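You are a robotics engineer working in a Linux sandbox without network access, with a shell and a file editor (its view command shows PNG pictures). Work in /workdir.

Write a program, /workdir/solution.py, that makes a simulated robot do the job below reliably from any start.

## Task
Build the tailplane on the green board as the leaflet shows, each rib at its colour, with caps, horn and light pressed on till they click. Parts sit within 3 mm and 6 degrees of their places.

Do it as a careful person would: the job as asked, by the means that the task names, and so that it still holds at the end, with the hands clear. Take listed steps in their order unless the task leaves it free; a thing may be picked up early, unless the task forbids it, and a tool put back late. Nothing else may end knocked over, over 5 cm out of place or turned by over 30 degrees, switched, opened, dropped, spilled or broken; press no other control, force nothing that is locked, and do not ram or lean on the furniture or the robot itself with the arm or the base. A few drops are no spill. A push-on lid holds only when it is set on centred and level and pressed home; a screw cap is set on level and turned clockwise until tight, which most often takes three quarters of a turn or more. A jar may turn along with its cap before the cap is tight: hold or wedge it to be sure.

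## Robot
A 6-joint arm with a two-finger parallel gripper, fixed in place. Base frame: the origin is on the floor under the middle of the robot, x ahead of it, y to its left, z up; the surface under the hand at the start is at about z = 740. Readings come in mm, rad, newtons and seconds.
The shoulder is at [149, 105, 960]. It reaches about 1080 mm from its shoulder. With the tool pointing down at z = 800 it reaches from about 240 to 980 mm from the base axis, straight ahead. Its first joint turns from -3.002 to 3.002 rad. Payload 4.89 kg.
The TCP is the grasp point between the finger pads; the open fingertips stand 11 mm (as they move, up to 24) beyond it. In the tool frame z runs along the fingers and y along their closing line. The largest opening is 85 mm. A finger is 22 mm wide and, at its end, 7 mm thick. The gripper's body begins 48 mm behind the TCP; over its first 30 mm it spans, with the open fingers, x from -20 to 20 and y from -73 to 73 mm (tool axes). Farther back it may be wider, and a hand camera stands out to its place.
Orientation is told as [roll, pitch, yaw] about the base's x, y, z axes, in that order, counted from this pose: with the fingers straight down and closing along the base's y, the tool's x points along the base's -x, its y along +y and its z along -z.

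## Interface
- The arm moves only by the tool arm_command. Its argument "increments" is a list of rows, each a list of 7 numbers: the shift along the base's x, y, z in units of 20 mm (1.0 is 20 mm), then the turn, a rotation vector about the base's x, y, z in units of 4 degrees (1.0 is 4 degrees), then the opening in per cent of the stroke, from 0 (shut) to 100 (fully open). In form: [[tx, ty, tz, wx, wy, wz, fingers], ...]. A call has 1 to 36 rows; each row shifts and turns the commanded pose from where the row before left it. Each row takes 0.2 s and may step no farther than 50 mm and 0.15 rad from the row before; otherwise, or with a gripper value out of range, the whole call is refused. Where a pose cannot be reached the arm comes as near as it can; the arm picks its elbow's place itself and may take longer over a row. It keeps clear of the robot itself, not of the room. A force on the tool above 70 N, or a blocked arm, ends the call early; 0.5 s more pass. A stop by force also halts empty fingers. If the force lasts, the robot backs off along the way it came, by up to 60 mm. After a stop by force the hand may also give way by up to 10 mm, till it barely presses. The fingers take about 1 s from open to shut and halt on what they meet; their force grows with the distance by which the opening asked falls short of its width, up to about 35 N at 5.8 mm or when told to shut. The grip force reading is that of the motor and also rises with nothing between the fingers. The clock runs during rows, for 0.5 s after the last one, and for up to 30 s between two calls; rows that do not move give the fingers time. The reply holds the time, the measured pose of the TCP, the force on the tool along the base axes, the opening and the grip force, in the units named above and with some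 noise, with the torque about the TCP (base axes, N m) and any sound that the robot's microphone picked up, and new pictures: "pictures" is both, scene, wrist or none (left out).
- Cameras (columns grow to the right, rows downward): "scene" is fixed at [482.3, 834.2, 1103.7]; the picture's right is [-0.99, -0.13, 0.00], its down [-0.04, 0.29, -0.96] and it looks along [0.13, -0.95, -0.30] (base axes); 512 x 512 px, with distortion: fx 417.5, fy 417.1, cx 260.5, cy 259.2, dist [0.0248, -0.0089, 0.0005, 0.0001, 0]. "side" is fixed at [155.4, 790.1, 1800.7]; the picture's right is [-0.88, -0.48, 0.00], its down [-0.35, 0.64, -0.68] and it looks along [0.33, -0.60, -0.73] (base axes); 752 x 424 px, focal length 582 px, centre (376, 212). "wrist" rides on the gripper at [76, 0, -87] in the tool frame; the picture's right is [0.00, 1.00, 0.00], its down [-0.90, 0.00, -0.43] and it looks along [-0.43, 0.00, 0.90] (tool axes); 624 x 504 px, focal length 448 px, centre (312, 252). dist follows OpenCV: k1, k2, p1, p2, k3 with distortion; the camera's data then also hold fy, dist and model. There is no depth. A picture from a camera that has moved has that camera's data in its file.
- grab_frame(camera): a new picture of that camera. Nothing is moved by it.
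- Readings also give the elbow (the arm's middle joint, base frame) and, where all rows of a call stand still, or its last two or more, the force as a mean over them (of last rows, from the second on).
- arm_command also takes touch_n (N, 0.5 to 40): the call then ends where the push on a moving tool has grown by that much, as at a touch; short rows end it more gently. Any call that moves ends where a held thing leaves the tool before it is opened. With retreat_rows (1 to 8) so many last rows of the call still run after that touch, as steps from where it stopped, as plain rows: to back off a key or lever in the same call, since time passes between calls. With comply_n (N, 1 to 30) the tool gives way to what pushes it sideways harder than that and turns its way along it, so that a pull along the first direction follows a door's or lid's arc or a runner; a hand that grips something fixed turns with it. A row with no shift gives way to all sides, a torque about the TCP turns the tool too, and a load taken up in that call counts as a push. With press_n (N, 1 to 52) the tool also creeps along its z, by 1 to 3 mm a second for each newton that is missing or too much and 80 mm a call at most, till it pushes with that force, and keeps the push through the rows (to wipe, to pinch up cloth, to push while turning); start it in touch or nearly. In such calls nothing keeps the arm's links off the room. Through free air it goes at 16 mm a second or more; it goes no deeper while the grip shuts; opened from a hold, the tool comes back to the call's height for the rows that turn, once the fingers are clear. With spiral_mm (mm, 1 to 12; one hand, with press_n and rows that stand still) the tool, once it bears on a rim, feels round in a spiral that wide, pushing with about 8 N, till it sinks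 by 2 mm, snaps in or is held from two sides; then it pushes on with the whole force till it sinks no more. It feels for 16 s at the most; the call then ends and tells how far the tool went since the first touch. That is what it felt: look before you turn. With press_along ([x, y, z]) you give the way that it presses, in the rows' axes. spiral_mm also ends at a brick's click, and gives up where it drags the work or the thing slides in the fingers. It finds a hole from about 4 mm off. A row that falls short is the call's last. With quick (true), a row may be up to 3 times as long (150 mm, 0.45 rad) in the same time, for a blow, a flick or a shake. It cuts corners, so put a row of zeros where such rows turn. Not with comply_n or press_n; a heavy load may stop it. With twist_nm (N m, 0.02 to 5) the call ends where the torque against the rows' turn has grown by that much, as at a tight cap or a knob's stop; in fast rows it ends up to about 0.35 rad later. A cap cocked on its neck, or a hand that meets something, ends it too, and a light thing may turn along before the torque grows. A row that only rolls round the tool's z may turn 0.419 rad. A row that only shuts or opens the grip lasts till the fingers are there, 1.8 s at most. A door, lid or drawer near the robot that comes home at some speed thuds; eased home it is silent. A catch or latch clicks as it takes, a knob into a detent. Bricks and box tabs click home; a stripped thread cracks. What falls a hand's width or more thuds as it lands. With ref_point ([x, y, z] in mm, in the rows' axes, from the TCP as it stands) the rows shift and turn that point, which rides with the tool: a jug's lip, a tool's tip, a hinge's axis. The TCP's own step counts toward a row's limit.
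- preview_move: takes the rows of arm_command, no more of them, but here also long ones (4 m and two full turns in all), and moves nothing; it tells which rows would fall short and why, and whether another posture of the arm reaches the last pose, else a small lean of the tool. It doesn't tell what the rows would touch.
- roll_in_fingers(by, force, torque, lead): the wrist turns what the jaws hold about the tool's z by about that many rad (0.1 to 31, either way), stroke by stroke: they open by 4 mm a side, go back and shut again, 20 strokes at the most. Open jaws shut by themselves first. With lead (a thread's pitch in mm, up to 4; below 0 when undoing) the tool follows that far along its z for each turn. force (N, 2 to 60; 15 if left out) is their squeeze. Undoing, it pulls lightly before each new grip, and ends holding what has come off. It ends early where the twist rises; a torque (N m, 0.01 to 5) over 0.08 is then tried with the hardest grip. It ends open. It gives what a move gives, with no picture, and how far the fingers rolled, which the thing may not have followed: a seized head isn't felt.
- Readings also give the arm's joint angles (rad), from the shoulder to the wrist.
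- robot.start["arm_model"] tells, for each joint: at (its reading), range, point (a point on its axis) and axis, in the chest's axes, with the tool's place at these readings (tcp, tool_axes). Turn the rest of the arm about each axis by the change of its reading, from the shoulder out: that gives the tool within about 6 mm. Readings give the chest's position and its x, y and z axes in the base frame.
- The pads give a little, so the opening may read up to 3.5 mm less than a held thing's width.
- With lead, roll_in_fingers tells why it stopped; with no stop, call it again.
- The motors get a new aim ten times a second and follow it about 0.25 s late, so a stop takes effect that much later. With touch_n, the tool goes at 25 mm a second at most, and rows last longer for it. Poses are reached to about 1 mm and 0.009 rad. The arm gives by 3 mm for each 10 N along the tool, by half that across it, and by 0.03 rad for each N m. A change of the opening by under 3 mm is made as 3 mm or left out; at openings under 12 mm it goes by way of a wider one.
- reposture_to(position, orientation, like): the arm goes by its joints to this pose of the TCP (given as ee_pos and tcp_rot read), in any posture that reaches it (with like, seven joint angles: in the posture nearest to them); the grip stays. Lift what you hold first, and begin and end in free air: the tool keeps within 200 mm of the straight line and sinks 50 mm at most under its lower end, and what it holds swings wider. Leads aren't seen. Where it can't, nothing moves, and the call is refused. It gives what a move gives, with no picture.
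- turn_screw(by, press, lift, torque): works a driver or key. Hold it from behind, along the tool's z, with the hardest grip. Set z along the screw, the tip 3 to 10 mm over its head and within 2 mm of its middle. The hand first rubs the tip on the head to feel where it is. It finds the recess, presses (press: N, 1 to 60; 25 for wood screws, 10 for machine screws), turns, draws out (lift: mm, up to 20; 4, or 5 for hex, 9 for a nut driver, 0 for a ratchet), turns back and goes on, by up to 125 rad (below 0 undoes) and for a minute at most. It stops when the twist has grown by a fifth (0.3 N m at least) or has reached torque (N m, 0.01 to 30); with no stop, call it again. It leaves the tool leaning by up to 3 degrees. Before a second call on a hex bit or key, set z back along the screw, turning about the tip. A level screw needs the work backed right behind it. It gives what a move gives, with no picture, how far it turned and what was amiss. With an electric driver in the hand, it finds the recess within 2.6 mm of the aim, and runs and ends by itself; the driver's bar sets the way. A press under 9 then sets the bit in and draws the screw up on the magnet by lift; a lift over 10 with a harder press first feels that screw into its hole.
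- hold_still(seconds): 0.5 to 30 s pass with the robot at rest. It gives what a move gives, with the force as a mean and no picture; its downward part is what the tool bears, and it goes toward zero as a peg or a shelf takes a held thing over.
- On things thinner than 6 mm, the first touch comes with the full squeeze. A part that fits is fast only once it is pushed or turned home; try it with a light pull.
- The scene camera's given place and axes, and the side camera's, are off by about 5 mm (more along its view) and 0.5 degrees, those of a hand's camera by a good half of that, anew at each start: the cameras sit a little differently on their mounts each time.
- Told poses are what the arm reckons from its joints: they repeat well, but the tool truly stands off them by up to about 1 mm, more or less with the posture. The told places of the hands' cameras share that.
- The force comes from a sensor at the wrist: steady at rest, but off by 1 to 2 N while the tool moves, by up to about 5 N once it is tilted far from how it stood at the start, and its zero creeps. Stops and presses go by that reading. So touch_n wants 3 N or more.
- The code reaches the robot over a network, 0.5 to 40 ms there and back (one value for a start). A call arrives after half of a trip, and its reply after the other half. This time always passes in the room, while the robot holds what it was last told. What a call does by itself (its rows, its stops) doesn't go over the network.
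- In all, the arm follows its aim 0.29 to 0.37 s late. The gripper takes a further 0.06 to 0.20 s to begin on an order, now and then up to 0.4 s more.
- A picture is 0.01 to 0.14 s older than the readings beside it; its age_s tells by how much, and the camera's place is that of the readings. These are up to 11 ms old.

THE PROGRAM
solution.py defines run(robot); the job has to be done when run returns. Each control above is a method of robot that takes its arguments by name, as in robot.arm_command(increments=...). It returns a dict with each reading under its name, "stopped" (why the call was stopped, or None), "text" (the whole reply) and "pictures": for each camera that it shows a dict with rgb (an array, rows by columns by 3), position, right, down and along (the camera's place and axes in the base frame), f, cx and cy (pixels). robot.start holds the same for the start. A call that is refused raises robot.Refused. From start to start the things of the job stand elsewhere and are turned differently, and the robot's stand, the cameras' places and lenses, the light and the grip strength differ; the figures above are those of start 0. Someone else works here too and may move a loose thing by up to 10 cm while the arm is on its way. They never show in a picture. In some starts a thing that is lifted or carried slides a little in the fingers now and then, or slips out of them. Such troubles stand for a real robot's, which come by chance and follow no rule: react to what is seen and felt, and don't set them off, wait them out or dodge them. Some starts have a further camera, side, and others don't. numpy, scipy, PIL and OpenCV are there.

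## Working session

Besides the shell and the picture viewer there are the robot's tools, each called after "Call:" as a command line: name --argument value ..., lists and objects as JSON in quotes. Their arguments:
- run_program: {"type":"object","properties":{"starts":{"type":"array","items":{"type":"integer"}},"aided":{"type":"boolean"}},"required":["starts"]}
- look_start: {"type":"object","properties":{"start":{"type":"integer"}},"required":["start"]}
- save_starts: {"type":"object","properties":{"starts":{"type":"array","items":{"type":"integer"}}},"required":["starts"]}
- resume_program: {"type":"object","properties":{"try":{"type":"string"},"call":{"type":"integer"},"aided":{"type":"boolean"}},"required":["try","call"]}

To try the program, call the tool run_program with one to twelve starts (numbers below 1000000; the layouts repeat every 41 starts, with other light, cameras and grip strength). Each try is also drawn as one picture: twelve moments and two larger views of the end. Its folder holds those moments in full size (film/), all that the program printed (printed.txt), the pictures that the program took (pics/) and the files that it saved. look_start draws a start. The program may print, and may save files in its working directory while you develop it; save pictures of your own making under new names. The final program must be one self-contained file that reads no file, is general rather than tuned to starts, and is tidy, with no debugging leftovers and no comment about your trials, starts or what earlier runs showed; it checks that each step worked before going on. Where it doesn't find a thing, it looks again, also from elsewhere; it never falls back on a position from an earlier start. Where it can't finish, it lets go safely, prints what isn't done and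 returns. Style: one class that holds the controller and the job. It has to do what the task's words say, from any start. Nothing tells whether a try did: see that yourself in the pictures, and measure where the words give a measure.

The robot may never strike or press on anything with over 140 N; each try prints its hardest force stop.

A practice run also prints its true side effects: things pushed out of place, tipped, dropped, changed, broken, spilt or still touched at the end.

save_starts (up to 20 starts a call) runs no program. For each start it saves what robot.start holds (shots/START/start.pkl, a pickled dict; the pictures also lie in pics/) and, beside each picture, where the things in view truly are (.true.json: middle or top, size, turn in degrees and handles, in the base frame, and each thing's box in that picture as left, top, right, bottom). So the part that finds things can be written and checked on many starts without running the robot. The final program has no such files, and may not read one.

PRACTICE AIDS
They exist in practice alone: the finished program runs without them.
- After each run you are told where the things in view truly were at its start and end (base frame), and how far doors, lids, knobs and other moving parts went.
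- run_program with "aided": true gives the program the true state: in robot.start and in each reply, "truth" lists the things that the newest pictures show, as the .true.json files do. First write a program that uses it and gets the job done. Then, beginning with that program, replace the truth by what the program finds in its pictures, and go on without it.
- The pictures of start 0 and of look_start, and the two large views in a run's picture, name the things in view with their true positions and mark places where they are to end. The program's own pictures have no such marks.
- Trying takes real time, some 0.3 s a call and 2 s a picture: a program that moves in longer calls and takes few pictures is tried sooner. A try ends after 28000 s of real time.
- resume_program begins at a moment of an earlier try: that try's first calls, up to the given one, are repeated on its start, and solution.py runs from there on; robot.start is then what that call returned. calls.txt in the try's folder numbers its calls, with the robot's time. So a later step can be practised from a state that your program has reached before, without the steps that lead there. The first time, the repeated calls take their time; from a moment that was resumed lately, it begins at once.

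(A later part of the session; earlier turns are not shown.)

```bash
cd /workdir && ls -la . src dev runs && cat src/a_head.py src/b_shapes.py
```

```text
.:
total 80
drwxr-xr-x  8 agent agent  4096 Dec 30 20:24 .
drwxr-xr-x 22 root  root   4096 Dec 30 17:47 ..
drwxr-xr-x  2 agent agent  4096 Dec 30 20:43 dev
drwxr-xr-x  2 agent agent  4096 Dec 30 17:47 pics
drwxr-xr-x 10 agent agent  4096 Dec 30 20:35 runs
drwxr-xr-x 30 agent agent  4096 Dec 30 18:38 shots
-rw-r--r--  1 agent agent 45994 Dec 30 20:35 solution.py
drwxr-xr-x  2 agent agent  4096 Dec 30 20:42 src
drwxr-xr-x  3 agent agent  4096 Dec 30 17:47 start0

dev:
total 92
drwxr-xr-x 2 agent agent 4096 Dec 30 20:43 .
drwxr-xr-x 8 agent agent 4096 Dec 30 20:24 ..
-rw-r--r-- 1 agent agent 2809 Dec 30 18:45 base.py
-rw-r--r-- 1 agent agent 2113 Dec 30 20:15 cal0.py
-rw-r--r-- 1 agent agent  503 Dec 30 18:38 e1.py
-rw-r--r-- 1 agent agent 1446 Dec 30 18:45 e2.py
-rw-r--r-- 1 agent agent 1417 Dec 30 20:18 e3.py
-rw-r--r-- 1 agent agent 1369 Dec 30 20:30 e4.py
-rw-r--r-- 1 agent agent  924 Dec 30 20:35 e5.py
-rw-r--r-- 1 agent agent  176 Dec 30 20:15 h0.npy
-rw-r--r-- 1 agent agent 1598 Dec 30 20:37 lib.py
-rw-r--r-- 1 agent agent 1161 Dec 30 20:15 meas.py
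-rw-r--r-- 1 agent agent  812 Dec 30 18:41 rect.py
-rw-r--r-- 1 agent agent 1273 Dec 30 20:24 t1.py
-rw-r--r-- 1 agent agent  469 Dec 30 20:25 t2.py
-rw-r--r-- 1 agent agent  603 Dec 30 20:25 t3.py
-rw-r--r-- 1 agent agent 1051 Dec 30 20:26 t4.py
-rw-r--r-- 1 agent agent 3195 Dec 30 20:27 t5.py
-rw-r--r-- 1 agent agent  548 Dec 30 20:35 t6.py
-rw-r--r-- 1 agent agent 1453 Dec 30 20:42 t7.py
-rw-r--r-- 1 agent agent  999 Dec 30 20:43 t8.py
-rw-r--r-- 1 agent agent 1829 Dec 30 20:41 tp.py
-rw-r--r-- 1 agent agent 1508 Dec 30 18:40 truth.py

runs:
total 40
drwxr-xr-x 10 agent agent 4096 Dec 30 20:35 .
drwxr-xr-x  8 agent agent 4096 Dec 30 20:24 ..
drwxr-xr-x  4 agent agent 4096 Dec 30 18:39 003_start0
drwxr-xr-x  4 agent agent 4096 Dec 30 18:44 004_start0
drwxr-xr-x  4 agent agent 4096 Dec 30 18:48 005_start0
drwxr-xr-x  4 agent agent 4096 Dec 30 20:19 006_start2
drwxr-xr-x  4 agent agent 4096 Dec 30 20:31 007_start0
drwxr-xr-x  4 agent agent 4096 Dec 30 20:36 008_start0
drwxr-xr-x  4 agent agent 4096 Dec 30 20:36 008_start1
drwxr-xr-x  4 agent agent 4096 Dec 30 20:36 008_start8

src:
total 76
drwxr-xr-x 2 agent agent  4096 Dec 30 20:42 .
drwxr-xr-x 8 agent agent  4096 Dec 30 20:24 ..
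-rw-r--r-- 1 agent agent  2644 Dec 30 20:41 a_head.py
-rw-r--r-- 1 agent agent 11525 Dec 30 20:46 b_shapes.py
-rw-r--r-- 1 agent agent 15451 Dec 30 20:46 c_vision.py
-rw-r--r-- 1 agent agent  5334 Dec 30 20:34 d_arm.py
-rw-r--r-- 1 agent agent  5869 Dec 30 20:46 e_parts.py
-rw-r--r-- 1 agent agent  7976 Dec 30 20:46 f_find.py
-rw-r--r-- 1 agent agent 11467 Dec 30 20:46 g_builder.py
"""Builds the tailplane on the green board, in the order of the leaflet.

Every part is a small solid model.  The models are matched to the pictures of the wrist camera
to find the parts, to measure how they sit in the fingers and to check that they are in place.
Lengths are in mm and poses are 4 x 4 matrices in the robot's base frame.  The jig frame has its
origin on the board between the dots: x runs from root to tip, y towards the nose, z up.
"""
import functools
import itertools
from dataclasses import dataclass, field

import cv2
import numpy as np
from scipy.optimize import least_squares
from scipy.spatial import ConvexHull
from scipy.spatial.transform import Rotation

X, Y, Z = np.eye(3)


# ---------------------------------------------------------------- poses

def turn(axis, degrees):
    return Rotation.from_rotvec(np.radians(degrees) * np.asarray(axis, float)).as_matrix()


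def pose(xyz=(0, 0, 0), yaw=0.0, rot=None):
    out = np.eye(4)
    out[:3, :3] = turn(Z, yaw) if rot is None else rot
    out[:3, 3] = xyz
    return out


def inv(t):
    return pose(-t[:3, :3].T @ t[:3, 3], rot=t[:3, :3].T)


def apply(t, points):
    return np.asarray(points, float) @ t[:3, :3].T + t[:3, 3]


def shifted(t, by):
    return pose(t[:3, 3] + by, rot=t[:3, :3])


def twist(x):
    """The pose for a shift x[:3] and a rotation vector x[3:] in degrees."""
    return pose(x[:3], rot=turn(x[3:6], 1.0))


def untwist(t):
    return np.r_[t[:3, 3], np.degrees(Rotation.from_matrix(t[:3, :3]).as_rotvec())]


def difference(start, goal):
    """The shift and the turn, both along the outer axes, that lead from one pose to another."""
    return untwist(pose(goal[:3, 3] - start[:3, 3], rot=goal[:3, :3] @ start[:3, :3].T))


def moved(start, change):
    return pose(start[:3, 3] + change[:3], rot=turn(change[3:], 1.0) @ start[:3, :3])


def nearest_on(path, t):
    """The pose on a path that is most like t."""
    scale = np.array([1, 1, 1, 3, 3, 3]) ** 2
    poses = []
    for start, goal in zip(path, path[1:]):
        change = difference(start, goal)
        share = (difference(start, t) * scale) @ change / (change * scale @ change + 1e-9)
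        poses.append(moved(start, change * np.clip(share, 0, 1)))
    return min(poses, key=lambda p: difference(p, t) ** 2 @ scale)


def unit(v):
    return v / (np.linalg.norm(v, axis=-1, keepdims=True) + 1e-12)


def heading(v):
    return np.degrees(np.arctan2(v[1], v[0]))


def wrap(degrees):
    return (degrees + 180.0) % 360.0 - 180.0


def lean(t):
    """The angle between a tool's z and straight down."""
    return np.degrees(np.arccos(np.clip(-t[2, 2], -1, 1)))


# ---------------------------------------------------------------- solid models

# Typical sRGB colour of each material, where the bench top is a neutral grey.
PAINT = {
    "bench": (150, 150, 150), "board": (92, 120, 101), "wood": (200, 165, 115),
    "brown": (145, 85, 62), "orange": (190, 125, 78), "red": (200, 60, 58),
    "yellow": (215, 178, 50), "green": (55, 145, 70), "blue": (50, 90, 180),
    "black": (42, 42, 44), "white": (235, 235, 232), "steel": (130, 130, 130),
    "hole": (60, 55, 45), "ink": (90, 90, 92),
}
MATERIALS = list(PAINT)


class Shape:
    """Flat faces, with points along their edges for matching and on them for clearances."""

    def __init__(self, spacing=2.5):
        self.spacing = spacing
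        self.faces = []
        self._edges = []

    def loft(self, rings, material, smooth=False):
        """A solid through rings of equally many corners."""
        rings = np.asarray(rings, float)
        count, n = rings.shape[:2]
        corners = rings.reshape(-1, 3)
        loops = [list(range(n))[::-1], list(range((count - 1) * n, count * n))]
        loops += [[k * n + i, k * n + (i + 1) % n, (k + 1) * n + (i + 1) % n, (k + 1) * n + i]
                  for k in range(count - 1) for i in range(n)]
        areas = [np.cross(corners[f], np.roll(corners[f], -1, 0)).sum(0) for f in loops]
        outward = np.sign(sum(a @ corners[f[0]] for a, f in zip(areas, loops)))
        sides = {}
        for loop, area in zip(loops, areas):
            normal = unit(area * outward)
            self.faces.append((corners[loop], normal, MATERIALS.index(material)))
            for pair in zip(loop, loop[1:] + loop[:1]):
                sides.setdefault(tuple(sorted(pair)), []).append(normal)
        for (a, b), (n1, n2) in sides.items():
            self._edges.append((corners[a], corners[b], n1, n2, not smooth and n1 @ n2 < 0.9))
        return self

    def prism(self, outline, axis, low, high, material):
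        """An outline in the two other axes, drawn out along an axis."""
        outline = np.asarray(outline, float)
        return self.loft([np.insert(outline, axis, at, axis=1) for at in (low, high)], material)

    def box(self, xs, ys, zs, material):
        outline = [(xs[0], ys[0]), (xs[1], ys[0]), (xs[1], ys[1]), (xs[0], ys[1])]
        return self.prism(outline, 2, *zs, material)

    def lathe(self, profile, material, centre=(0, 0), axis=2):
        """A round solid; the profile lists (radius, height)."""
        rings = [np.insert(circle(centre, radius), axis, at, axis=1) for radius, at in profile]
        return self.loft(rings, material, smooth=True)

    def mark(self, outline, axis, at, side, material):
        """A patch of colour on a face that looks along an axis."""
        corners = np.insert(np.asarray(outline, float), axis, at + 0.05 * side, axis=1)
        normal = np.eye(3)[axis] * side
        self.faces.append((corners, normal, MATERIALS.index(material)))
        self._edges += [(a, b, normal, normal, True)
                        for a, b in zip(corners, np.roll(corners, -1, 0))]
        return self

    def done(self):
        rows = []
        for a, b, n1, n2, sharp in self._edges:
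            length = np.linalg.norm(b - a)
            count = max(1, int(length / (0.8 * self.spacing)))
            rows += [np.r_[a + (b - a) * (i + 0.5) / count, unit(b - a), n1, n2, length / count, sharp]
                     for i in range(count)]
        rows = np.array(rows)
        self.points, self.tangents, self.side1, self.side2 = np.split(rows[:, :12], 4, axis=1)
        self.lengths, self.sharp = rows[:, 12], rows[:, 13] > 0
        self.corners = np.vstack([f[0] for f in self.faces])
        self.starts = np.cumsum([0] + [len(f[0]) for f in self.faces])
        self.normals = np.array([f[1] for f in self.faces])
        self.low, self.high = self.corners.min(0), self.corners.max(0)
        self.middle = (self.low + self.high) / 2
        skin = np.vstack([self.corners, self.points] + [self._cover(*f[:2]) for f in self.faces])
        cells = np.round(skin / (0.7 * self.spacing)).astype(int)
        self.skin = skin[np.unique(cells, axis=0, return_index=True)[1]]
        return self

    def _cover(self, corners, normal):
        along = unit(corners[1] - corners[0])
        axes = np.array([along, np.cross(normal, along)])
        flat = (corners - corners[0]) @ axes.T / self.spacing
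        low = flat.min(0)
        grid = np.zeros(np.ceil(flat.max(0) - low).astype(int)[::-1] + 1, np.uint8)
        cv2.fillPoly(grid, [np.round((flat - low) * 16).astype(np.int32)], 1, shift=4)
        inner = cv2.erode(grid, np.ones((3, 3)), borderValue=0)
        return corners[0] + (np.argwhere(inner)[:, ::-1] + low) * self.spacing @ axes


def circle(centre, radius, sides=24):
    angles = (np.arange(sides) + 0.5) * 2 * np.pi / sides
    return np.asarray(centre) + radius * np.c_[np.cos(angles), np.sin(angles)]


def oblong(xs, ys):
    return [(xs[0], ys[0]), (xs[1], ys[0]), (xs[1], ys[1]), (xs[0], ys[1])]


def notch(centre, width, mouth, floor):
    """The corners of a chamfered notch, from left to right."""
    half, chamfer = width / 2, mouth + 3 * np.sign(floor - mouth)
    left = [(centre - half - 2, mouth), (centre - half, chamfer), (centre - half, floor)]
    return left + [(2 * centre - x, z) for x, z in left[::-1]]


BENCH_X, BENCH_Y, BENCH_Z = (-470.0, 700.0), (-262.0, 440.0), -12.0
SPAR_Y = 35.0
RIB_X = [-127.5 + 51 * i for i in range(6)]
RIB_COLOURS = ["red", "yellow", "green", "blue", "black", "white"]
RIB_NOSE = [97.3 - 5.2 * i for i in range(6)]
BLOCK_X, HINGE_X, HINGE_Y = 151.0, 102.0, -85.0
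LAMP_PIN = (7.8, -27.0)
SOCKET = (-51.0, -2.0)
UNDERSIDE = [(-56, 0)] + notch(-SPAR_Y, 9.8, 0, 11) + notch(SPAR_Y, 9.8, 0, 11)


def spar_shape(material, hinged):
    cuts = [(x, 6.8, 17) for x in RIB_X] + [(s * BLOCK_X, 20.8, 17) for s in (-1, 1)]
    cuts += [(s * HINGE_X, 18.8, 18) for s in (-1, 1) if hinged]
    top = [p for x, width, floor in sorted(cuts) for p in notch(x, width, 28, floor)]
    outline = [(-170, 0), (-170, 28)] + top + [(170, 28), (170, 0)]
    return Shape().prism(outline, 1, -4.5, 4.5, material).done()


def rib_shape(nose, colour):
    colour = colour.replace("black", "ink")
    top = [(-56, 28)] + notch(-SPAR_Y, 10.8, 34, 24) + notch(SPAR_Y, 10.8, 34, 24)
    top += [(nose + dx, z) for dx, z in ((-9, 24), (-6.5, 20), (-6.5, 8), (6.5, 8), (6.5, 14),
                                         (8.5, 17), (11.5, 17), (11.5, 6), (5.5, 0))]
    shape = Shape().prism(UNDERSIDE + top[::-1], 1, -3, 3, "wood")
    shape.mark(oblong((-11, 11), (-3, 3)), 2, 34, 1, colour)
    for side in (-1, 1):
        shape.mark(oblong((-11, 11), (6, 34)), 1, 3 * side, side, colour)
    return shape.done()


def block_shape(nose):
    top = [(nose - 6, 0), (nose, 8), (nose, 17), (nose - 9, 26), (50, 34), (-42, 34), (-56, 28)]
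    return Shape().prism(UNDERSIDE + top, 1, -10, 10, "wood")


def tip_shape():
    fairing = [(-56, -21), (-50, -30), (-32, -38), (-8, -41), (22, -40), (52, -35), (68, -28),
               (75.5, -21)]
    shape = block_shape(80.6).prism(fairing, 2, 0, 30, "red")
    shape.box((-54.5, 65.5), (-21, -10), (24, 30), "red")
    return shape.lathe([(3.5, 30), (3.5, 38), (2.2, 40)], "steel", LAMP_PIN).done()


def bracket_shape():
    outline = [(-65, 0)] + notch(0, 9.8, 0, 8)
    outline += [(11, 0), (11, 18), (-18, 18), (-21, 15), (-21, 6), (-65, 6)]
    shape = Shape().prism(outline, 1, -9, 9, "white")
    return shape.lathe([(3.5, 6), (3.5, 25), (2, 28)], "white", (HINGE_Y + SPAR_Y, 0)).done()


def elevator_shape():
    outline = [(-150, 23), (150, 23), (150, 8.5), (147, -5.5), (135, -16.5), (110, -22), (-150, -30)]
    shape = Shape().prism(outline, 2, 0, 12, "yellow")
    holes = [circle((s * HINGE_X, 0), 4.3) for s in (-1, 1)]
    holes.append(np.array(oblong((-5.4, 5.4), (-7.9, 7.9))) + SOCKET)
    for hole in holes:
        shape.mark(hole, 2, 12, 1, "hole").mark(hole, 2, 0, -1, "hole")
    return shape.done()


def dome_shape(radius, height, crown, material):
    arc = np.radians([0, 22, 45, 67, 84])
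    profile = [(radius * np.cos(a), height - crown + crown * np.sin(a)) for a in arc]
    return Shape(1.5).lathe([(radius, 0)] + profile, material).done()


def horn_shape():
    shape = Shape(1.5).box((-7.3, 7.3), (-4.8, 4.8), (-9.4, 0), "red")
    shape.box((-11.9, 11.9), (-8.8, 8.8), (0, 3.7), "red")
    return shape.prism([(-11.3, 3.7), (11.3, 3.7), (5, 30.5), (-5, 30.5)], 1, -3, 3, "red").done()


def board_shape():
    shape = Shape().box((-205, 205), (-115, 119), (BENCH_Z, 0), "wood")
    shape.mark(oblong((-205, 205), (-115, 119)), 2, 0, 1, "board")
    for x, colour in zip(RIB_X, RIB_COLOURS):
        shape.mark(circle((x, 0), 7.4), 2, 0.05, 1, colour)
    for sx in (-1, 1):
        shape.box((sx * HINGE_X - 15, sx * HINGE_X + 15), (-102, -66), (0, 10), "wood")
        for y in (-SPAR_Y, SPAR_Y):
            stop = [(sx * x, z) for x, z in ((170.4, 0), (182, 0), (182, 6), (172.4, 6), (170.4, 3))]
            shape.prism(stop, 1, y - 12, y + 12, "wood")
            for sy in (-1, 1):
                cleat = [(y + sy * d, z) for d, z in ((4.9, 0), (12, 0), (12, 14), (6.9, 14), (4.9, 11))]
                shape.prism(cleat, 0, sx * 51 - 11, sx * 51 + 11, "wood")
    return shape.done()


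RACK_X, RACK_Y, RACK_Z = [-243.0 - 37 * i for i in range(6)], -155.0, BENCH_Z + 4
STAND_Y = (-210.0, -166.0)
CRADLE = (331.0, -15.0)
HOLDER = (352.0, -210.0, 3.0)


def holders_shape():
    """The rib rack, the spar stands, the rod's cradles and the horn's holder."""
    shape = Shape()

    def comb(ends, slots, width, height):
        cuts = [p for c in sorted(slots) for p in ((c - width / 2, height), (c - width / 2, 4),
                                                   (c + width / 2, 4), (c + width / 2, height))]
        outline = [(ends[0], 0), (ends[0], height)] + cuts + [(ends[1], height), (ends[1], 0)]
        return np.array(outline) + (0, BENCH_Z)

    for y in (-19, 19, 53):
        shape.prism(comb((-444, -227), RACK_X, 7, 13), 1, RACK_Y + y - 5, RACK_Y + y + 5, "wood")
    for x in (-90, 90):
        shape.prism(comb((-226, -150), STAND_Y, 10, 13), 0, x - 10, x + 10, "wood")
    for y in (-91, 91):
        shape.prism(comb((CRADLE[0] - 13, CRADLE[0] + 13), CRADLE[:1], 13, 9), 1,
                    CRADLE[1] + y - 8, CRADLE[1] + y + 8, "wood")
    x, y, z = HOLDER
    shape.box((x - 22, x + 22), (y - 15, y + 15), (BENCH_Z, z), "wood")
    return shape.mark(oblong((x - 5.7, x + 5.7), (y - 8.2, y + 8.2)), 2, z, 1, "hole").done()


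def leaflet_shape():
    """A card that leans back on a folded foot; the origin is the middle of its lower edge."""
    shape = Shape(6).prism([(0, 0), (137, 263), (138, 262.5), (1, 0)], 0, -210, 210, "white")
    return shape.prism([(20, 0), (110, 190), (190, 0)], 0, -80, 80, "white").done()


def room_shape():
    """Room to keep out of: the tool chest and what stands on the next bench."""
    shape = Shape(12).box((510, 950), (-1000, -355), (0, 228), "red")
    shape.box((570, 950), (-1000, -540), (228, 300), "red")
    shape.box((-552, -502), (-215, -15), (BENCH_Z, 60), "wood")
    shape.box((-538, -516), (-105, -30), (60, 165), "wood")
    shape.box((-548, -502), (70, 130), (BENCH_Z, 105), "white")
    shape.box((-545, -507), (8, 48), (BENCH_Z, 45), "red")
    shape.box((-800, -570), (-230, 80), (BENCH_Z, 50), "wood")
    return shape.prism([(195, BENCH_Z), (335, 260), (400, BENCH_Z)], 0, -900, -485, "white").done()
```

```bash
cd /workdir && cat src/c_vision.py src/d_arm.py
```

```text
# ---------------------------------------------------------------- pictures

def tones(rgb):
    """Log brightness and two colour differences that shading leaves nearly unchanged."""
    r, g, b = np.moveaxis(np.asarray(rgb, np.float32), -1, 0)
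    level = (r + g + b) / 3 + 12
    return np.stack([np.log(level), (r - g) / level, ((r + g) / 2 - b) / level], -1)


TONES = tones(list(PAINT.values()))
BENCH, BOARD, BLACK, STEEL, HOLE = (MATERIALS.index(m) for m in
                                    ("bench", "board", "black", "steel", "hole"))
NOBODY, HAND, SELF = -1, -2, -3
# Hue, its tolerance, and the least and greatest saturation of the coloured materials.
HUES = {"wood": (61, 5, 0.24, 0.8), "orange": (52, 3, 0.45, 1.0), "brown": (44, 4.5, 0.36, 1.0),
        "yellow": (74, 5, 0.55, 2), "red": (26, 8, 0.5, 2), "green": (160, 15, 0.33, 2),
        "blue": (253, 15, 0.25, 2)}


class Canvas:
    """A depth picture of solid models, with the material and the owner of each pixel."""

    def __init__(self, view, base=None):
        self.view = view
        if base is None:
            self.nearness = np.zeros(view.size, np.float32)
            self.material = np.full(view.size, BENCH, np.int8)
            self.owner = np.full(view.size, NOBODY, np.int8)
        else:
            self.nearness, self.material, self.owner = (
                base.nearness.copy(), base.material.copy(), base.owner.copy())

    def draw(self, shape, place, owner):
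        """Draws a shape whose pose in the camera's frame is place."""
        view, (height, width) = self.view, self.view.size
        corners = apply(place, shape.corners)
        normals = shape.normals @ place[:3, :3].T
        offsets = np.einsum("ij,ij->i", normals, corners[shape.starts[:-1]])
        pixels = view.pixels(corners)
        for i in np.flatnonzero(offsets < -1e-3):
            span = slice(shape.starts[i], shape.starts[i + 1])
            outline = pixels[span]
            if corners[span, 2].min() < 15:
                outline = view.pixels(self._clip(corners[span], 15))
                if len(outline) < 3:
                    continue
            x0, y0 = np.maximum(np.floor(outline.min(0)), 0).astype(int)
            x1, y1 = np.minimum(np.ceil(outline.max(0)) + 1, (width, height)).astype(int)
            if x1 <= x0 or y1 <= y0:
                continue
            inside = np.zeros((y1 - y0, x1 - x0), np.uint8)
            cv2.fillPoly(inside, [np.round((outline - (x0, y0)) * 16).astype(np.int32)], 1, shift=4)
            a, b, c = normals[i] / offsets[i]
            nearness = np.minimum(a * view.xs[x0:x1] + b * view.ys[y0:y1, None] + c,
                                  1 / max(corners[span, 2].min(), 15))
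            window = np.s_[y0:y1, x0:x1]
            front = (inside > 0) & (nearness > self.nearness[window])
            self.nearness[window][front] = nearness[front]
            self.material[window][front] = shape.faces[i][2]
            self.owner[window][front] = owner
        return self

    @staticmethod
    def _clip(corners, depth):
        kept = []
        for a, b in zip(corners, np.roll(corners, -1, 0)):
            if a[2] >= depth:
                kept.append(a)
            if (a[2] >= depth) != (b[2] >= depth):
                kept.append(a + (b - a) * (depth - a[2]) / (b[2] - a[2]))
        return np.array(kept).reshape(-1, 3)


class View:
    """One picture with its camera's pose; hand marks the pixels that the fingers hide."""

    def __init__(self, picture):
        self.rgb = picture["rgb"]
        self.size = self.rgb.shape[:2]
        self.focal = np.array([picture["f"], picture.get("fy", picture["f"])])
        self.centre = np.array([picture["cx"], picture["cy"]]) - 0.5
        self.xs = ((np.arange(self.size[1]) - self.centre[0]) / self.focal[0]).astype(np.float32)
        self.ys = ((np.arange(self.size[0]) - self.centre[1]) / self.focal[1]).astype(np.float32)
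        if picture.get("dist") is not None:
            matrix = np.array([[self.focal[0], 0, self.centre[0]],
                               [0, self.focal[1], self.centre[1]], [0, 0, 1]])
            self.rgb = cv2.undistort(np.ascontiguousarray(self.rgb), matrix,
                                     np.asarray(picture["dist"], float))
        axes = np.array([picture[k] for k in ("right", "down", "along")], float).T
        self.told = pose(picture["position"], rot=Rotation.from_matrix(axes).as_matrix())
        self.camera = self.told
        self.hand = np.zeros(self.size, bool)
        self.balance(np.ones(3))

    def balance(self, gains):
        self.tones = tones(self.rgb * np.asarray(gains, np.float32))
        self._slopes, self._likeness = {}, {}

    def pixels(self, points):
        """The pixels of points that are given in the camera's frame."""
        return points[..., :2] / np.maximum(points[..., 2:], 1.0) * self.focal + self.centre

    def project(self, points):
        return self.pixels(apply(inv(self.camera), points))

    def flatten(self, image, xs, ys, height):
        """An image of this view laid on a level plane, and how well each cell is seen."""
        cells = np.dstack([*np.meshgrid(xs, ys), np.full((len(ys), len(xs)), height)])
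        points = apply(inv(self.camera), cells)
        pixels = self.pixels(points)
        distance = np.linalg.norm(points, axis=-1)
        steepness = (self.camera[2, 3] - height) / distance
        seen = (sample(np.float32(~self.hand), pixels) > 0.99) & (points[..., 2] > 20)
        return sample(image, pixels), np.float32(seen * steepness ** 6 * (400 / distance) ** 2)

    def ground(self, height):
        """Where the ray of each pixel meets a level plane."""
        rays = np.dstack([*np.meshgrid(self.xs, self.ys), np.ones(self.size)]) @ self.camera[:3, :3].T
        steps = (height - self.camera[2, 3]) / np.minimum(rays[..., 2:], -1e-3)
        return self.camera[:3, 3] + rays * steps

    def likeness(self, material):
        """How much each pixel looks like a material, from 0 to 1."""
        if material not in self._likeness:
            level, redness, warmth = np.moveaxis(cv2.blur(self.tones, (2, 2)), -1, 0)
            saturation = np.hypot(redness, warmth)
            if material in HUES:
                hue, tolerance, least, most = HUES[material]
                off = np.abs(wrap(np.degrees(np.arctan2(warmth, redness)) - hue))
                like = (ramp(off, 1.7 * tolerance, tolerance) * ramp(saturation, 0.75 * least, least)
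                        * ramp(saturation, 1.25 * most, most))
            else:
                grey = (saturation < 0.12) & ~self.hand
                usual = np.median(np.r_[level[grey], np.log(130)])
                bare = np.float32(grey & (level > usual - 0.5) & (level < usual + 0.3))
                total, share = (cv2.blur(a, (81, 81)) for a in (bare * level, bare))
                lighter = level - (total + 0.05 * usual) / (share + 0.05)
                limits = {"white": (0.1, 0.3), "black": (-0.2, -0.7), "ink": (0.45, 0.2)}[material]
                like = ramp(saturation, 0.3, 0.18) * ramp(lighter, *limits)
            self._likeness[material] = np.float32(like * ~self.hand)
        return self._likeness[material]

    def slopes(self, scale):
        """The tones' gradients along the columns and rows, as heights of steps."""
        if scale not in self._slopes:
            blurred = cv2.GaussianBlur(self.tones, (0, 0), 0.7 * scale)
            gain = 1.75 * np.hypot(0.7 * scale, 0.9) / 8
            self._slopes[scale] = [cv2.Sobel(blurred, cv2.CV_32F, *d, scale=gain)
                                   for d in ((1, 0), (0, 1))]
        return self._slopes[scale]


def sample(image, pixels, border=0):
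    maps = pixels.astype(np.float32)
    return cv2.remap(image, maps[..., 0], maps[..., 1], cv2.INTER_LINEAR, borderValue=border)


def ramp(value, zero, one):
    return np.clip((value - zero) / (one - zero), 0, 1)


class Outline:
    """The edge points of a shape that a view should show, and the step expected at each."""

    def __init__(self, view, shape, place, backdrop, most=500):
        self.view = view
        self.canvas = canvas = Canvas(view, backdrop).draw(shape, place, SELF)
        points = apply(place, shape.points)
        rays = unit(points)
        facing = [np.einsum("ij,ij->i", n @ place[:3, :3].T, rays) for n in (shape.side1, shape.side2)]
        rim = (facing[0] < 0) != (facing[1] < 0)
        crease = shape.sharp & (np.maximum(*facing) < 0)
        pixels = view.pixels(points)
        within = np.all((pixels > 5) & (pixels < np.array(view.size[::-1]) - 6), axis=1)
        ids = np.flatnonzero((rim | crease) & within & (points[:, 2] > 20))
        col, row = np.round(pixels[ids]).astype(int).T
        farthest = cv2.erode(canvas.nearness, np.ones((3, 3)))[row, col]
        ids = ids[(farthest * (points[ids, 2] - 0.6) < 1) & ~view.hand[row, col]]
        along = view.pixels(points[ids] + 0.5 * shape.tangents[ids] @ place[:3, :3].T) - pixels[ids]
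        extent = 2 * np.linalg.norm(along, axis=1) * shape.lengths[ids]
        if len(ids) > most:
            keep = np.random.default_rng(0).choice(len(ids), most, replace=False)
            ids, along, extent = ids[keep], along[keep], extent[keep] * len(ids) / most
        self.points = shape.points[ids]
        self.pixels = pixels[ids]
        self.along = unit(along)
        self.across = self.along[:, ::-1] * (1, -1)
        ahead, behind = (canvas.material[tuple(np.round(self.pixels + s * self.across).astype(int).T[::-1])]
                         for s in (2.0, -2.0))
        step = TONES[ahead] - TONES[behind]
        strength = np.linalg.norm(step[:, 1:], axis=1)
        self.coloured = ramp(strength, 0.1, 0.25) * (ahead != HOLE) * (behind != HOLE)
        self.colour_step = unit(step[:, 1:])
        dark = np.isin(ahead, (BLACK, HOLE)) != np.isin(behind, (BLACK, HOLE))
        self.bright_step = np.sign(step[:, 0]) * dark
        self.distinct = (ahead != behind)
        self.weights = np.minimum(extent, 30) * np.where(self.distinct, 1.0, 0.35)

    def response(self, offsets, scale):
        """How much the picture looks like each edge at the given offsets from it."""
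        gx, gy = (sample(g, self.pixels[:, None] + offsets) for g in self.view.slopes(scale))
        slope = gx * self.across[:, None, :1] + gy * self.across[:, None, 1:]
        colour = np.maximum(np.einsum("ijk,ik->ij", slope[..., 1:], self.colour_step), 0)
        sign = self.bright_step[:, None]
        bright = np.where(sign == 0, np.abs(slope[..., 0]), np.maximum(slope[..., 0] * sign, 0))
        share = self.coloured[:, None]
        return share * colour * 2.0 + (1 - 0.8 * share) * bright

    def measure(self, reach):
        """The offset of the likeliest edge across each point, and how strong that edge is."""
        steps = np.arange(-reach - 0.5, reach + 0.51, 0.5)
        line = steps[None, :, None] * self.across[:, None]
        profile = np.mean([self.response(line + s * self.along[:, None], 1) for s in (-1, 0, 1)], 0)
        left, mid, right = profile[:, :-2], profile[:, 1:-1], profile[:, 2:]
        peaks = (mid >= left) & (mid > right)
        merit = peaks * mid / (mid + 0.15) * np.exp(-0.5 * (steps[1:-1] / (0.6 * reach)) ** 2)
        best = np.arange(len(profile)), merit.argmax(1)
        bend = np.minimum(left[best] - 2 * mid[best] + right[best], -1e-6)
        fine = np.clip(0.5 * (left[best] - right[best]) / bend, -1, 1)
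        return steps[1:-1][best[1]] + 0.5 * fine, ramp(mid[best], 0.02, 0.12) * peaks[best]


@dataclass
class Match:
    """Fitted parameters, their uncertainty, and the share of the edges that the pictures bear out."""
    x: np.ndarray
    spread: np.ndarray
    support: float
    extent: float
    outlines: list


def align(shape, scenes, place, sigma, search=None, start=None, rounds=3):
    """Fits the parameters x of a shape's pose to the edges in some views.

    scenes lists (view, canvas of everything else); place(x, view) is the shape's pose in the
    camera's frame; sigma is how far each parameter may be expected from zero; search maps up to
    three parameters to the range that is combed through first.  The first three parameters are
    shifts; the edges that fix the worse borne out of the first two count for half of the support.
    """
    sigma = np.asarray(sigma, float)
    x = np.zeros(len(sigma)) if start is None else np.array(start, float)

    def trace(most):
        found = [Outline(view, shape, place(x, view), backdrop, most) for view, backdrop in scenes]
        return [o for o in found if len(o.points) > 3]

    def motion(outline):
        """The pixels of an outline at x and their derivatives."""
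        at = [outline.view.pixels(apply(place(x + d, outline.view), outline.points))
              for d in np.vstack([np.zeros(len(x)), 0.01 * np.eye(len(x))])]
        return at[0], np.stack([(p - at[0]) / 0.01 for p in at[1:]], -1)

    keys, ranges = list(search or {}), np.array(list((search or {}).values()), float)
    while keys:
        outlines = trace(400 // len(scenes))
        if not outlines:
            break
        slopes = [motion(o)[1][..., keys] for o in outlines]
        rates = np.percentile(np.linalg.norm(np.vstack(slopes), axis=1), 85, axis=0) + 1e-6
        scale = int(2 ** np.clip(np.ceil(np.log2((rates * ranges).max() / 9)), 0, 3))
        counts = np.clip(np.ceil(rates * ranges / scale), 1, 12).astype(int)
        trials = np.array(list(itertools.product(
            *[np.linspace(-r, r, 2 * n + 1) for r, n in zip(ranges, counts)])), np.float32)
        cells = np.mgrid[-16:17, -16:17].reshape(2, -1).T[:, ::-1]
        score = np.zeros(len(trials))
        for outline, slope in zip(outlines, slopes):
            patch = outline.response(scale * cells[None], scale)
            patch = patch / (patch + 0.2)
            moves = np.clip(np.rint(slope.astype(np.float32) @ trials.T / scale), -16, 16).astype(int) + 16
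            score += outline.weights @ np.take_along_axis(patch, moves[:, 1] * 33 + moves[:, 0], 1)
        x[keys] += trials[np.argmax(score * (1 - 0.01 * np.square(trials / ranges).sum(1)))]
        if scale == 1:
            break
        ranges = np.minimum(ranges, 2.0 * ranges / counts)

    spread, support, extent, outlines = sigma, 0.0, 0.0, []
    for reach in [3.0] * (rounds - 2) + [2.0, 1.5]:
        outlines = trace(500)
        if not outlines:
            break
        offsets, strength = map(np.concatenate, zip(*[o.measure(reach) for o in outlines]))
        slope = np.vstack([np.einsum("ij,ijk->ik", o.across, motion(o)[1]) for o in outlines])
        weights = np.concatenate([o.weights for o in outlines])
        step = np.zeros(len(x))
        for _ in range(6):
            miss = offsets - slope @ step
            trust = 0.1 * weights * strength / (1 + (miss / (0.4 * reach)) ** 2) ** 2
            normal = slope.T @ (slope * trust[:, None]) + np.diag(sigma ** -2)
            step = np.linalg.solve(normal, slope.T @ (trust * offsets) - x / sigma ** 2)
        x = x + step
        spread, extent = np.sqrt(np.diag(np.linalg.inv(normal))), weights.sum()
        borne = strength * ramp(np.abs(miss), 1.4, 0.7)
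        bearing = weights[:, None] * unit(slope[:, :3])[:, :2] ** 2
        support = (weights @ borne / extent + ((borne @ bearing + 3) / (bearing.sum(0) + 10)).min()) / 2
    return Match(x, spread, support, extent, outlines)


# ---------------------------------------------------------------- arm and hand

DOWN = np.diag([-1.0, 1.0, -1.0])
FULL_OPENING = 85.0
LONGEST_REACH, SHORTEST_REACH, LAST_JOINT_LIMIT = 806.0, 190.0, 171.0
LINK_RADIUS = 60.0


class Posture:
    """Where the links lie for one tool pose or a stack of them; shoulder is on the arm's axis."""

    def __init__(self, tool, shoulder):
        self.shoulder, self.along = shoulder, tool[..., :3, 2]
        self.wrist = tool[..., :3, 3] - 242.2 * self.along - shoulder
        x, y = self.wrist[..., 0], self.wrist[..., 1]
        swing = np.arctan2(y, x) - np.arcsin(np.minimum(134 / np.hypot(x, y), 1))
        self.outward = np.stack([np.cos(swing), np.sin(swing), 0 * swing], -1)
        self.side = np.cross(Z, self.outward)
        self.backward = unit(np.cross(self.side, self.along))
        self.forearm = self.wrist + 100 * self.backward - 134 * self.side
        self.roll = np.degrees(np.arctan2(
            np.sum(np.cross(self.backward, tool[..., :3, 0]) * self.along, -1),
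            np.sum(self.backward * tool[..., :3, 0], -1)))
        self.stretch = np.linalg.norm(self.forearm, axis=-1)
        self.reachable = ((self.stretch < LONGEST_REACH) & (np.abs(self.roll) < LAST_JOINT_LIMIT)
                          & (np.sum(self.forearm * self.outward, -1) > SHORTEST_REACH))

    def links(self):
        """The middle lines of the forearm and of the wrist, as a chain of points."""
        towards = self.forearm / self.stretch
        along = (self.stretch ** 2 + 425 ** 2 - 392 ** 2) / (2 * self.stretch)
        elbow = along * towards + np.sqrt(max(425 ** 2 - along ** 2, 0)) * np.cross(towards, self.side)
        return self.shoulder + np.array([elbow, self.forearm, self.forearm + 134 * self.side,
                                         self.wrist, self.wrist + 80 * self.along])


def sweep(start, goal, shoulder):
    """Poses from start to goal round the arm's axis, with the last joint turning the direct way."""
    def state(tool):
        offset = tool[:3, 3] - shoulder
        along = turn(Z, -heading(offset)) @ tool[:3, 2]
        return np.r_[heading(offset), np.hypot(*offset[:2]), offset[2], along, Posture(tool, shoulder).roll]

    first = state(start)
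    change = state(goal) - first
    change[0] = wrap(change[0])
    count = max(np.linalg.norm(goal[:3, 3] - start[:3, 3]) / 34, abs(change[6]) / 6 + abs(change[0]) / 6,
                np.linalg.norm(change[3:6]) / 0.1)
    path = []
    for share in np.linspace(0, 1, int(count) + 2)[1:-1]:
        now = first + share * change
        swing = turn(Z, now[0])
        tool = pose(shoulder + swing @ (now[1], 0, now[2]))
        tool[:3, 2] = along = swing @ unit(now[3:6])
        tool[:3, 0] = turn(along, now[6]) @ Posture(tool, shoulder).backward
        tool[:3, 1] = np.cross(along, tool[:3, 0])
        path.append(tool)
    return path + [goal]


def fingertip(opening):
    """How far the fingertips stand beyond the TCP."""
    return np.sqrt(57.15 ** 2 - (opening / 2 - 5.5) ** 2) - 32.9


def hand_boxes(opening):
    """Low and high corners of boxes round the half of the hand on the tool's +y side."""
    face, tip = opening / 2, fingertip(opening)
    return np.array([
        [(-11, face, tip - 37.5), (11, face + 7.3, tip)],
        [(-8, face + 7, tip - 37.5), (8, face + 13, tip - 6)],
        [(-19.5, face, tip - 58), (19.5, face + 28, tip - 36)],
        [(-22, 0, -100), (22, min(face + 44, 76), tip - 55)],
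        [(-42, 0, -165), (42, 42, -86)],
        [(32, 0, -132), (104, 32, -74)],
        [(-64, 0, -119), (-32, 24, -64)]])


def hand_corners(opening):
    corners = np.array([c for box in hand_boxes(opening) for c in itertools.product(*box.T)])
    return np.vstack([corners, corners * (1, -1, 1)])


@functools.lru_cache(maxsize=None)
def finger_shape(opening):
    """The fingers as far as the wrist camera sees them."""
    shape = Shape()
    for low, high in hand_boxes(opening)[:4]:
        for side in (-1, 1):
            inner = side * max(low[1], opening / 2)
            shape.box((low[0], high[0]), (inner, side * high[1]), (low[2], high[2]), "black")
    return shape.done()


def hand_gap(tool, opening, points, most=10.0):
    """The least distance from the hand to the bench and to some points, up to most."""
    lowest = apply(tool, hand_corners(opening))[:, 2].min()
    points = points[points[:, 2] > lowest - most]
    local = apply(inv(tool), points[np.abs(points - tool[:3, 3]).max(1) < 190])
    local[:, 1] = np.abs(local[:, 1])
    gap = min(most, lowest - BENCH_Z + 1.5)
    for low, high in hand_boxes(opening):
        beyond = np.maximum(low - local, local - high)
        beyond = beyond[beyond.max(1) < gap]
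        if len(beyond):
            gap = min(gap, np.linalg.norm(np.maximum(beyond, 0), axis=1).min())
    return gap


def arm_gap(posture, points):
    """The least distance from the arm's links to the bench and to some points."""
    chain = posture.links()
    points = points[points[:, 2] > chain[:, 2].min() - LINK_RADIUS - 10]
    gap = chain[:, 2].min() - BENCH_Z
    for a, b in zip(chain, chain[1:]):
        share = np.clip((points - a) @ (b - a) / ((b - a) @ (b - a)), 0, 1)
        gap = np.linalg.norm(points - a - share[:, None] * (b - a), axis=1).min(initial=gap)
    return gap - LINK_RADIUS
```

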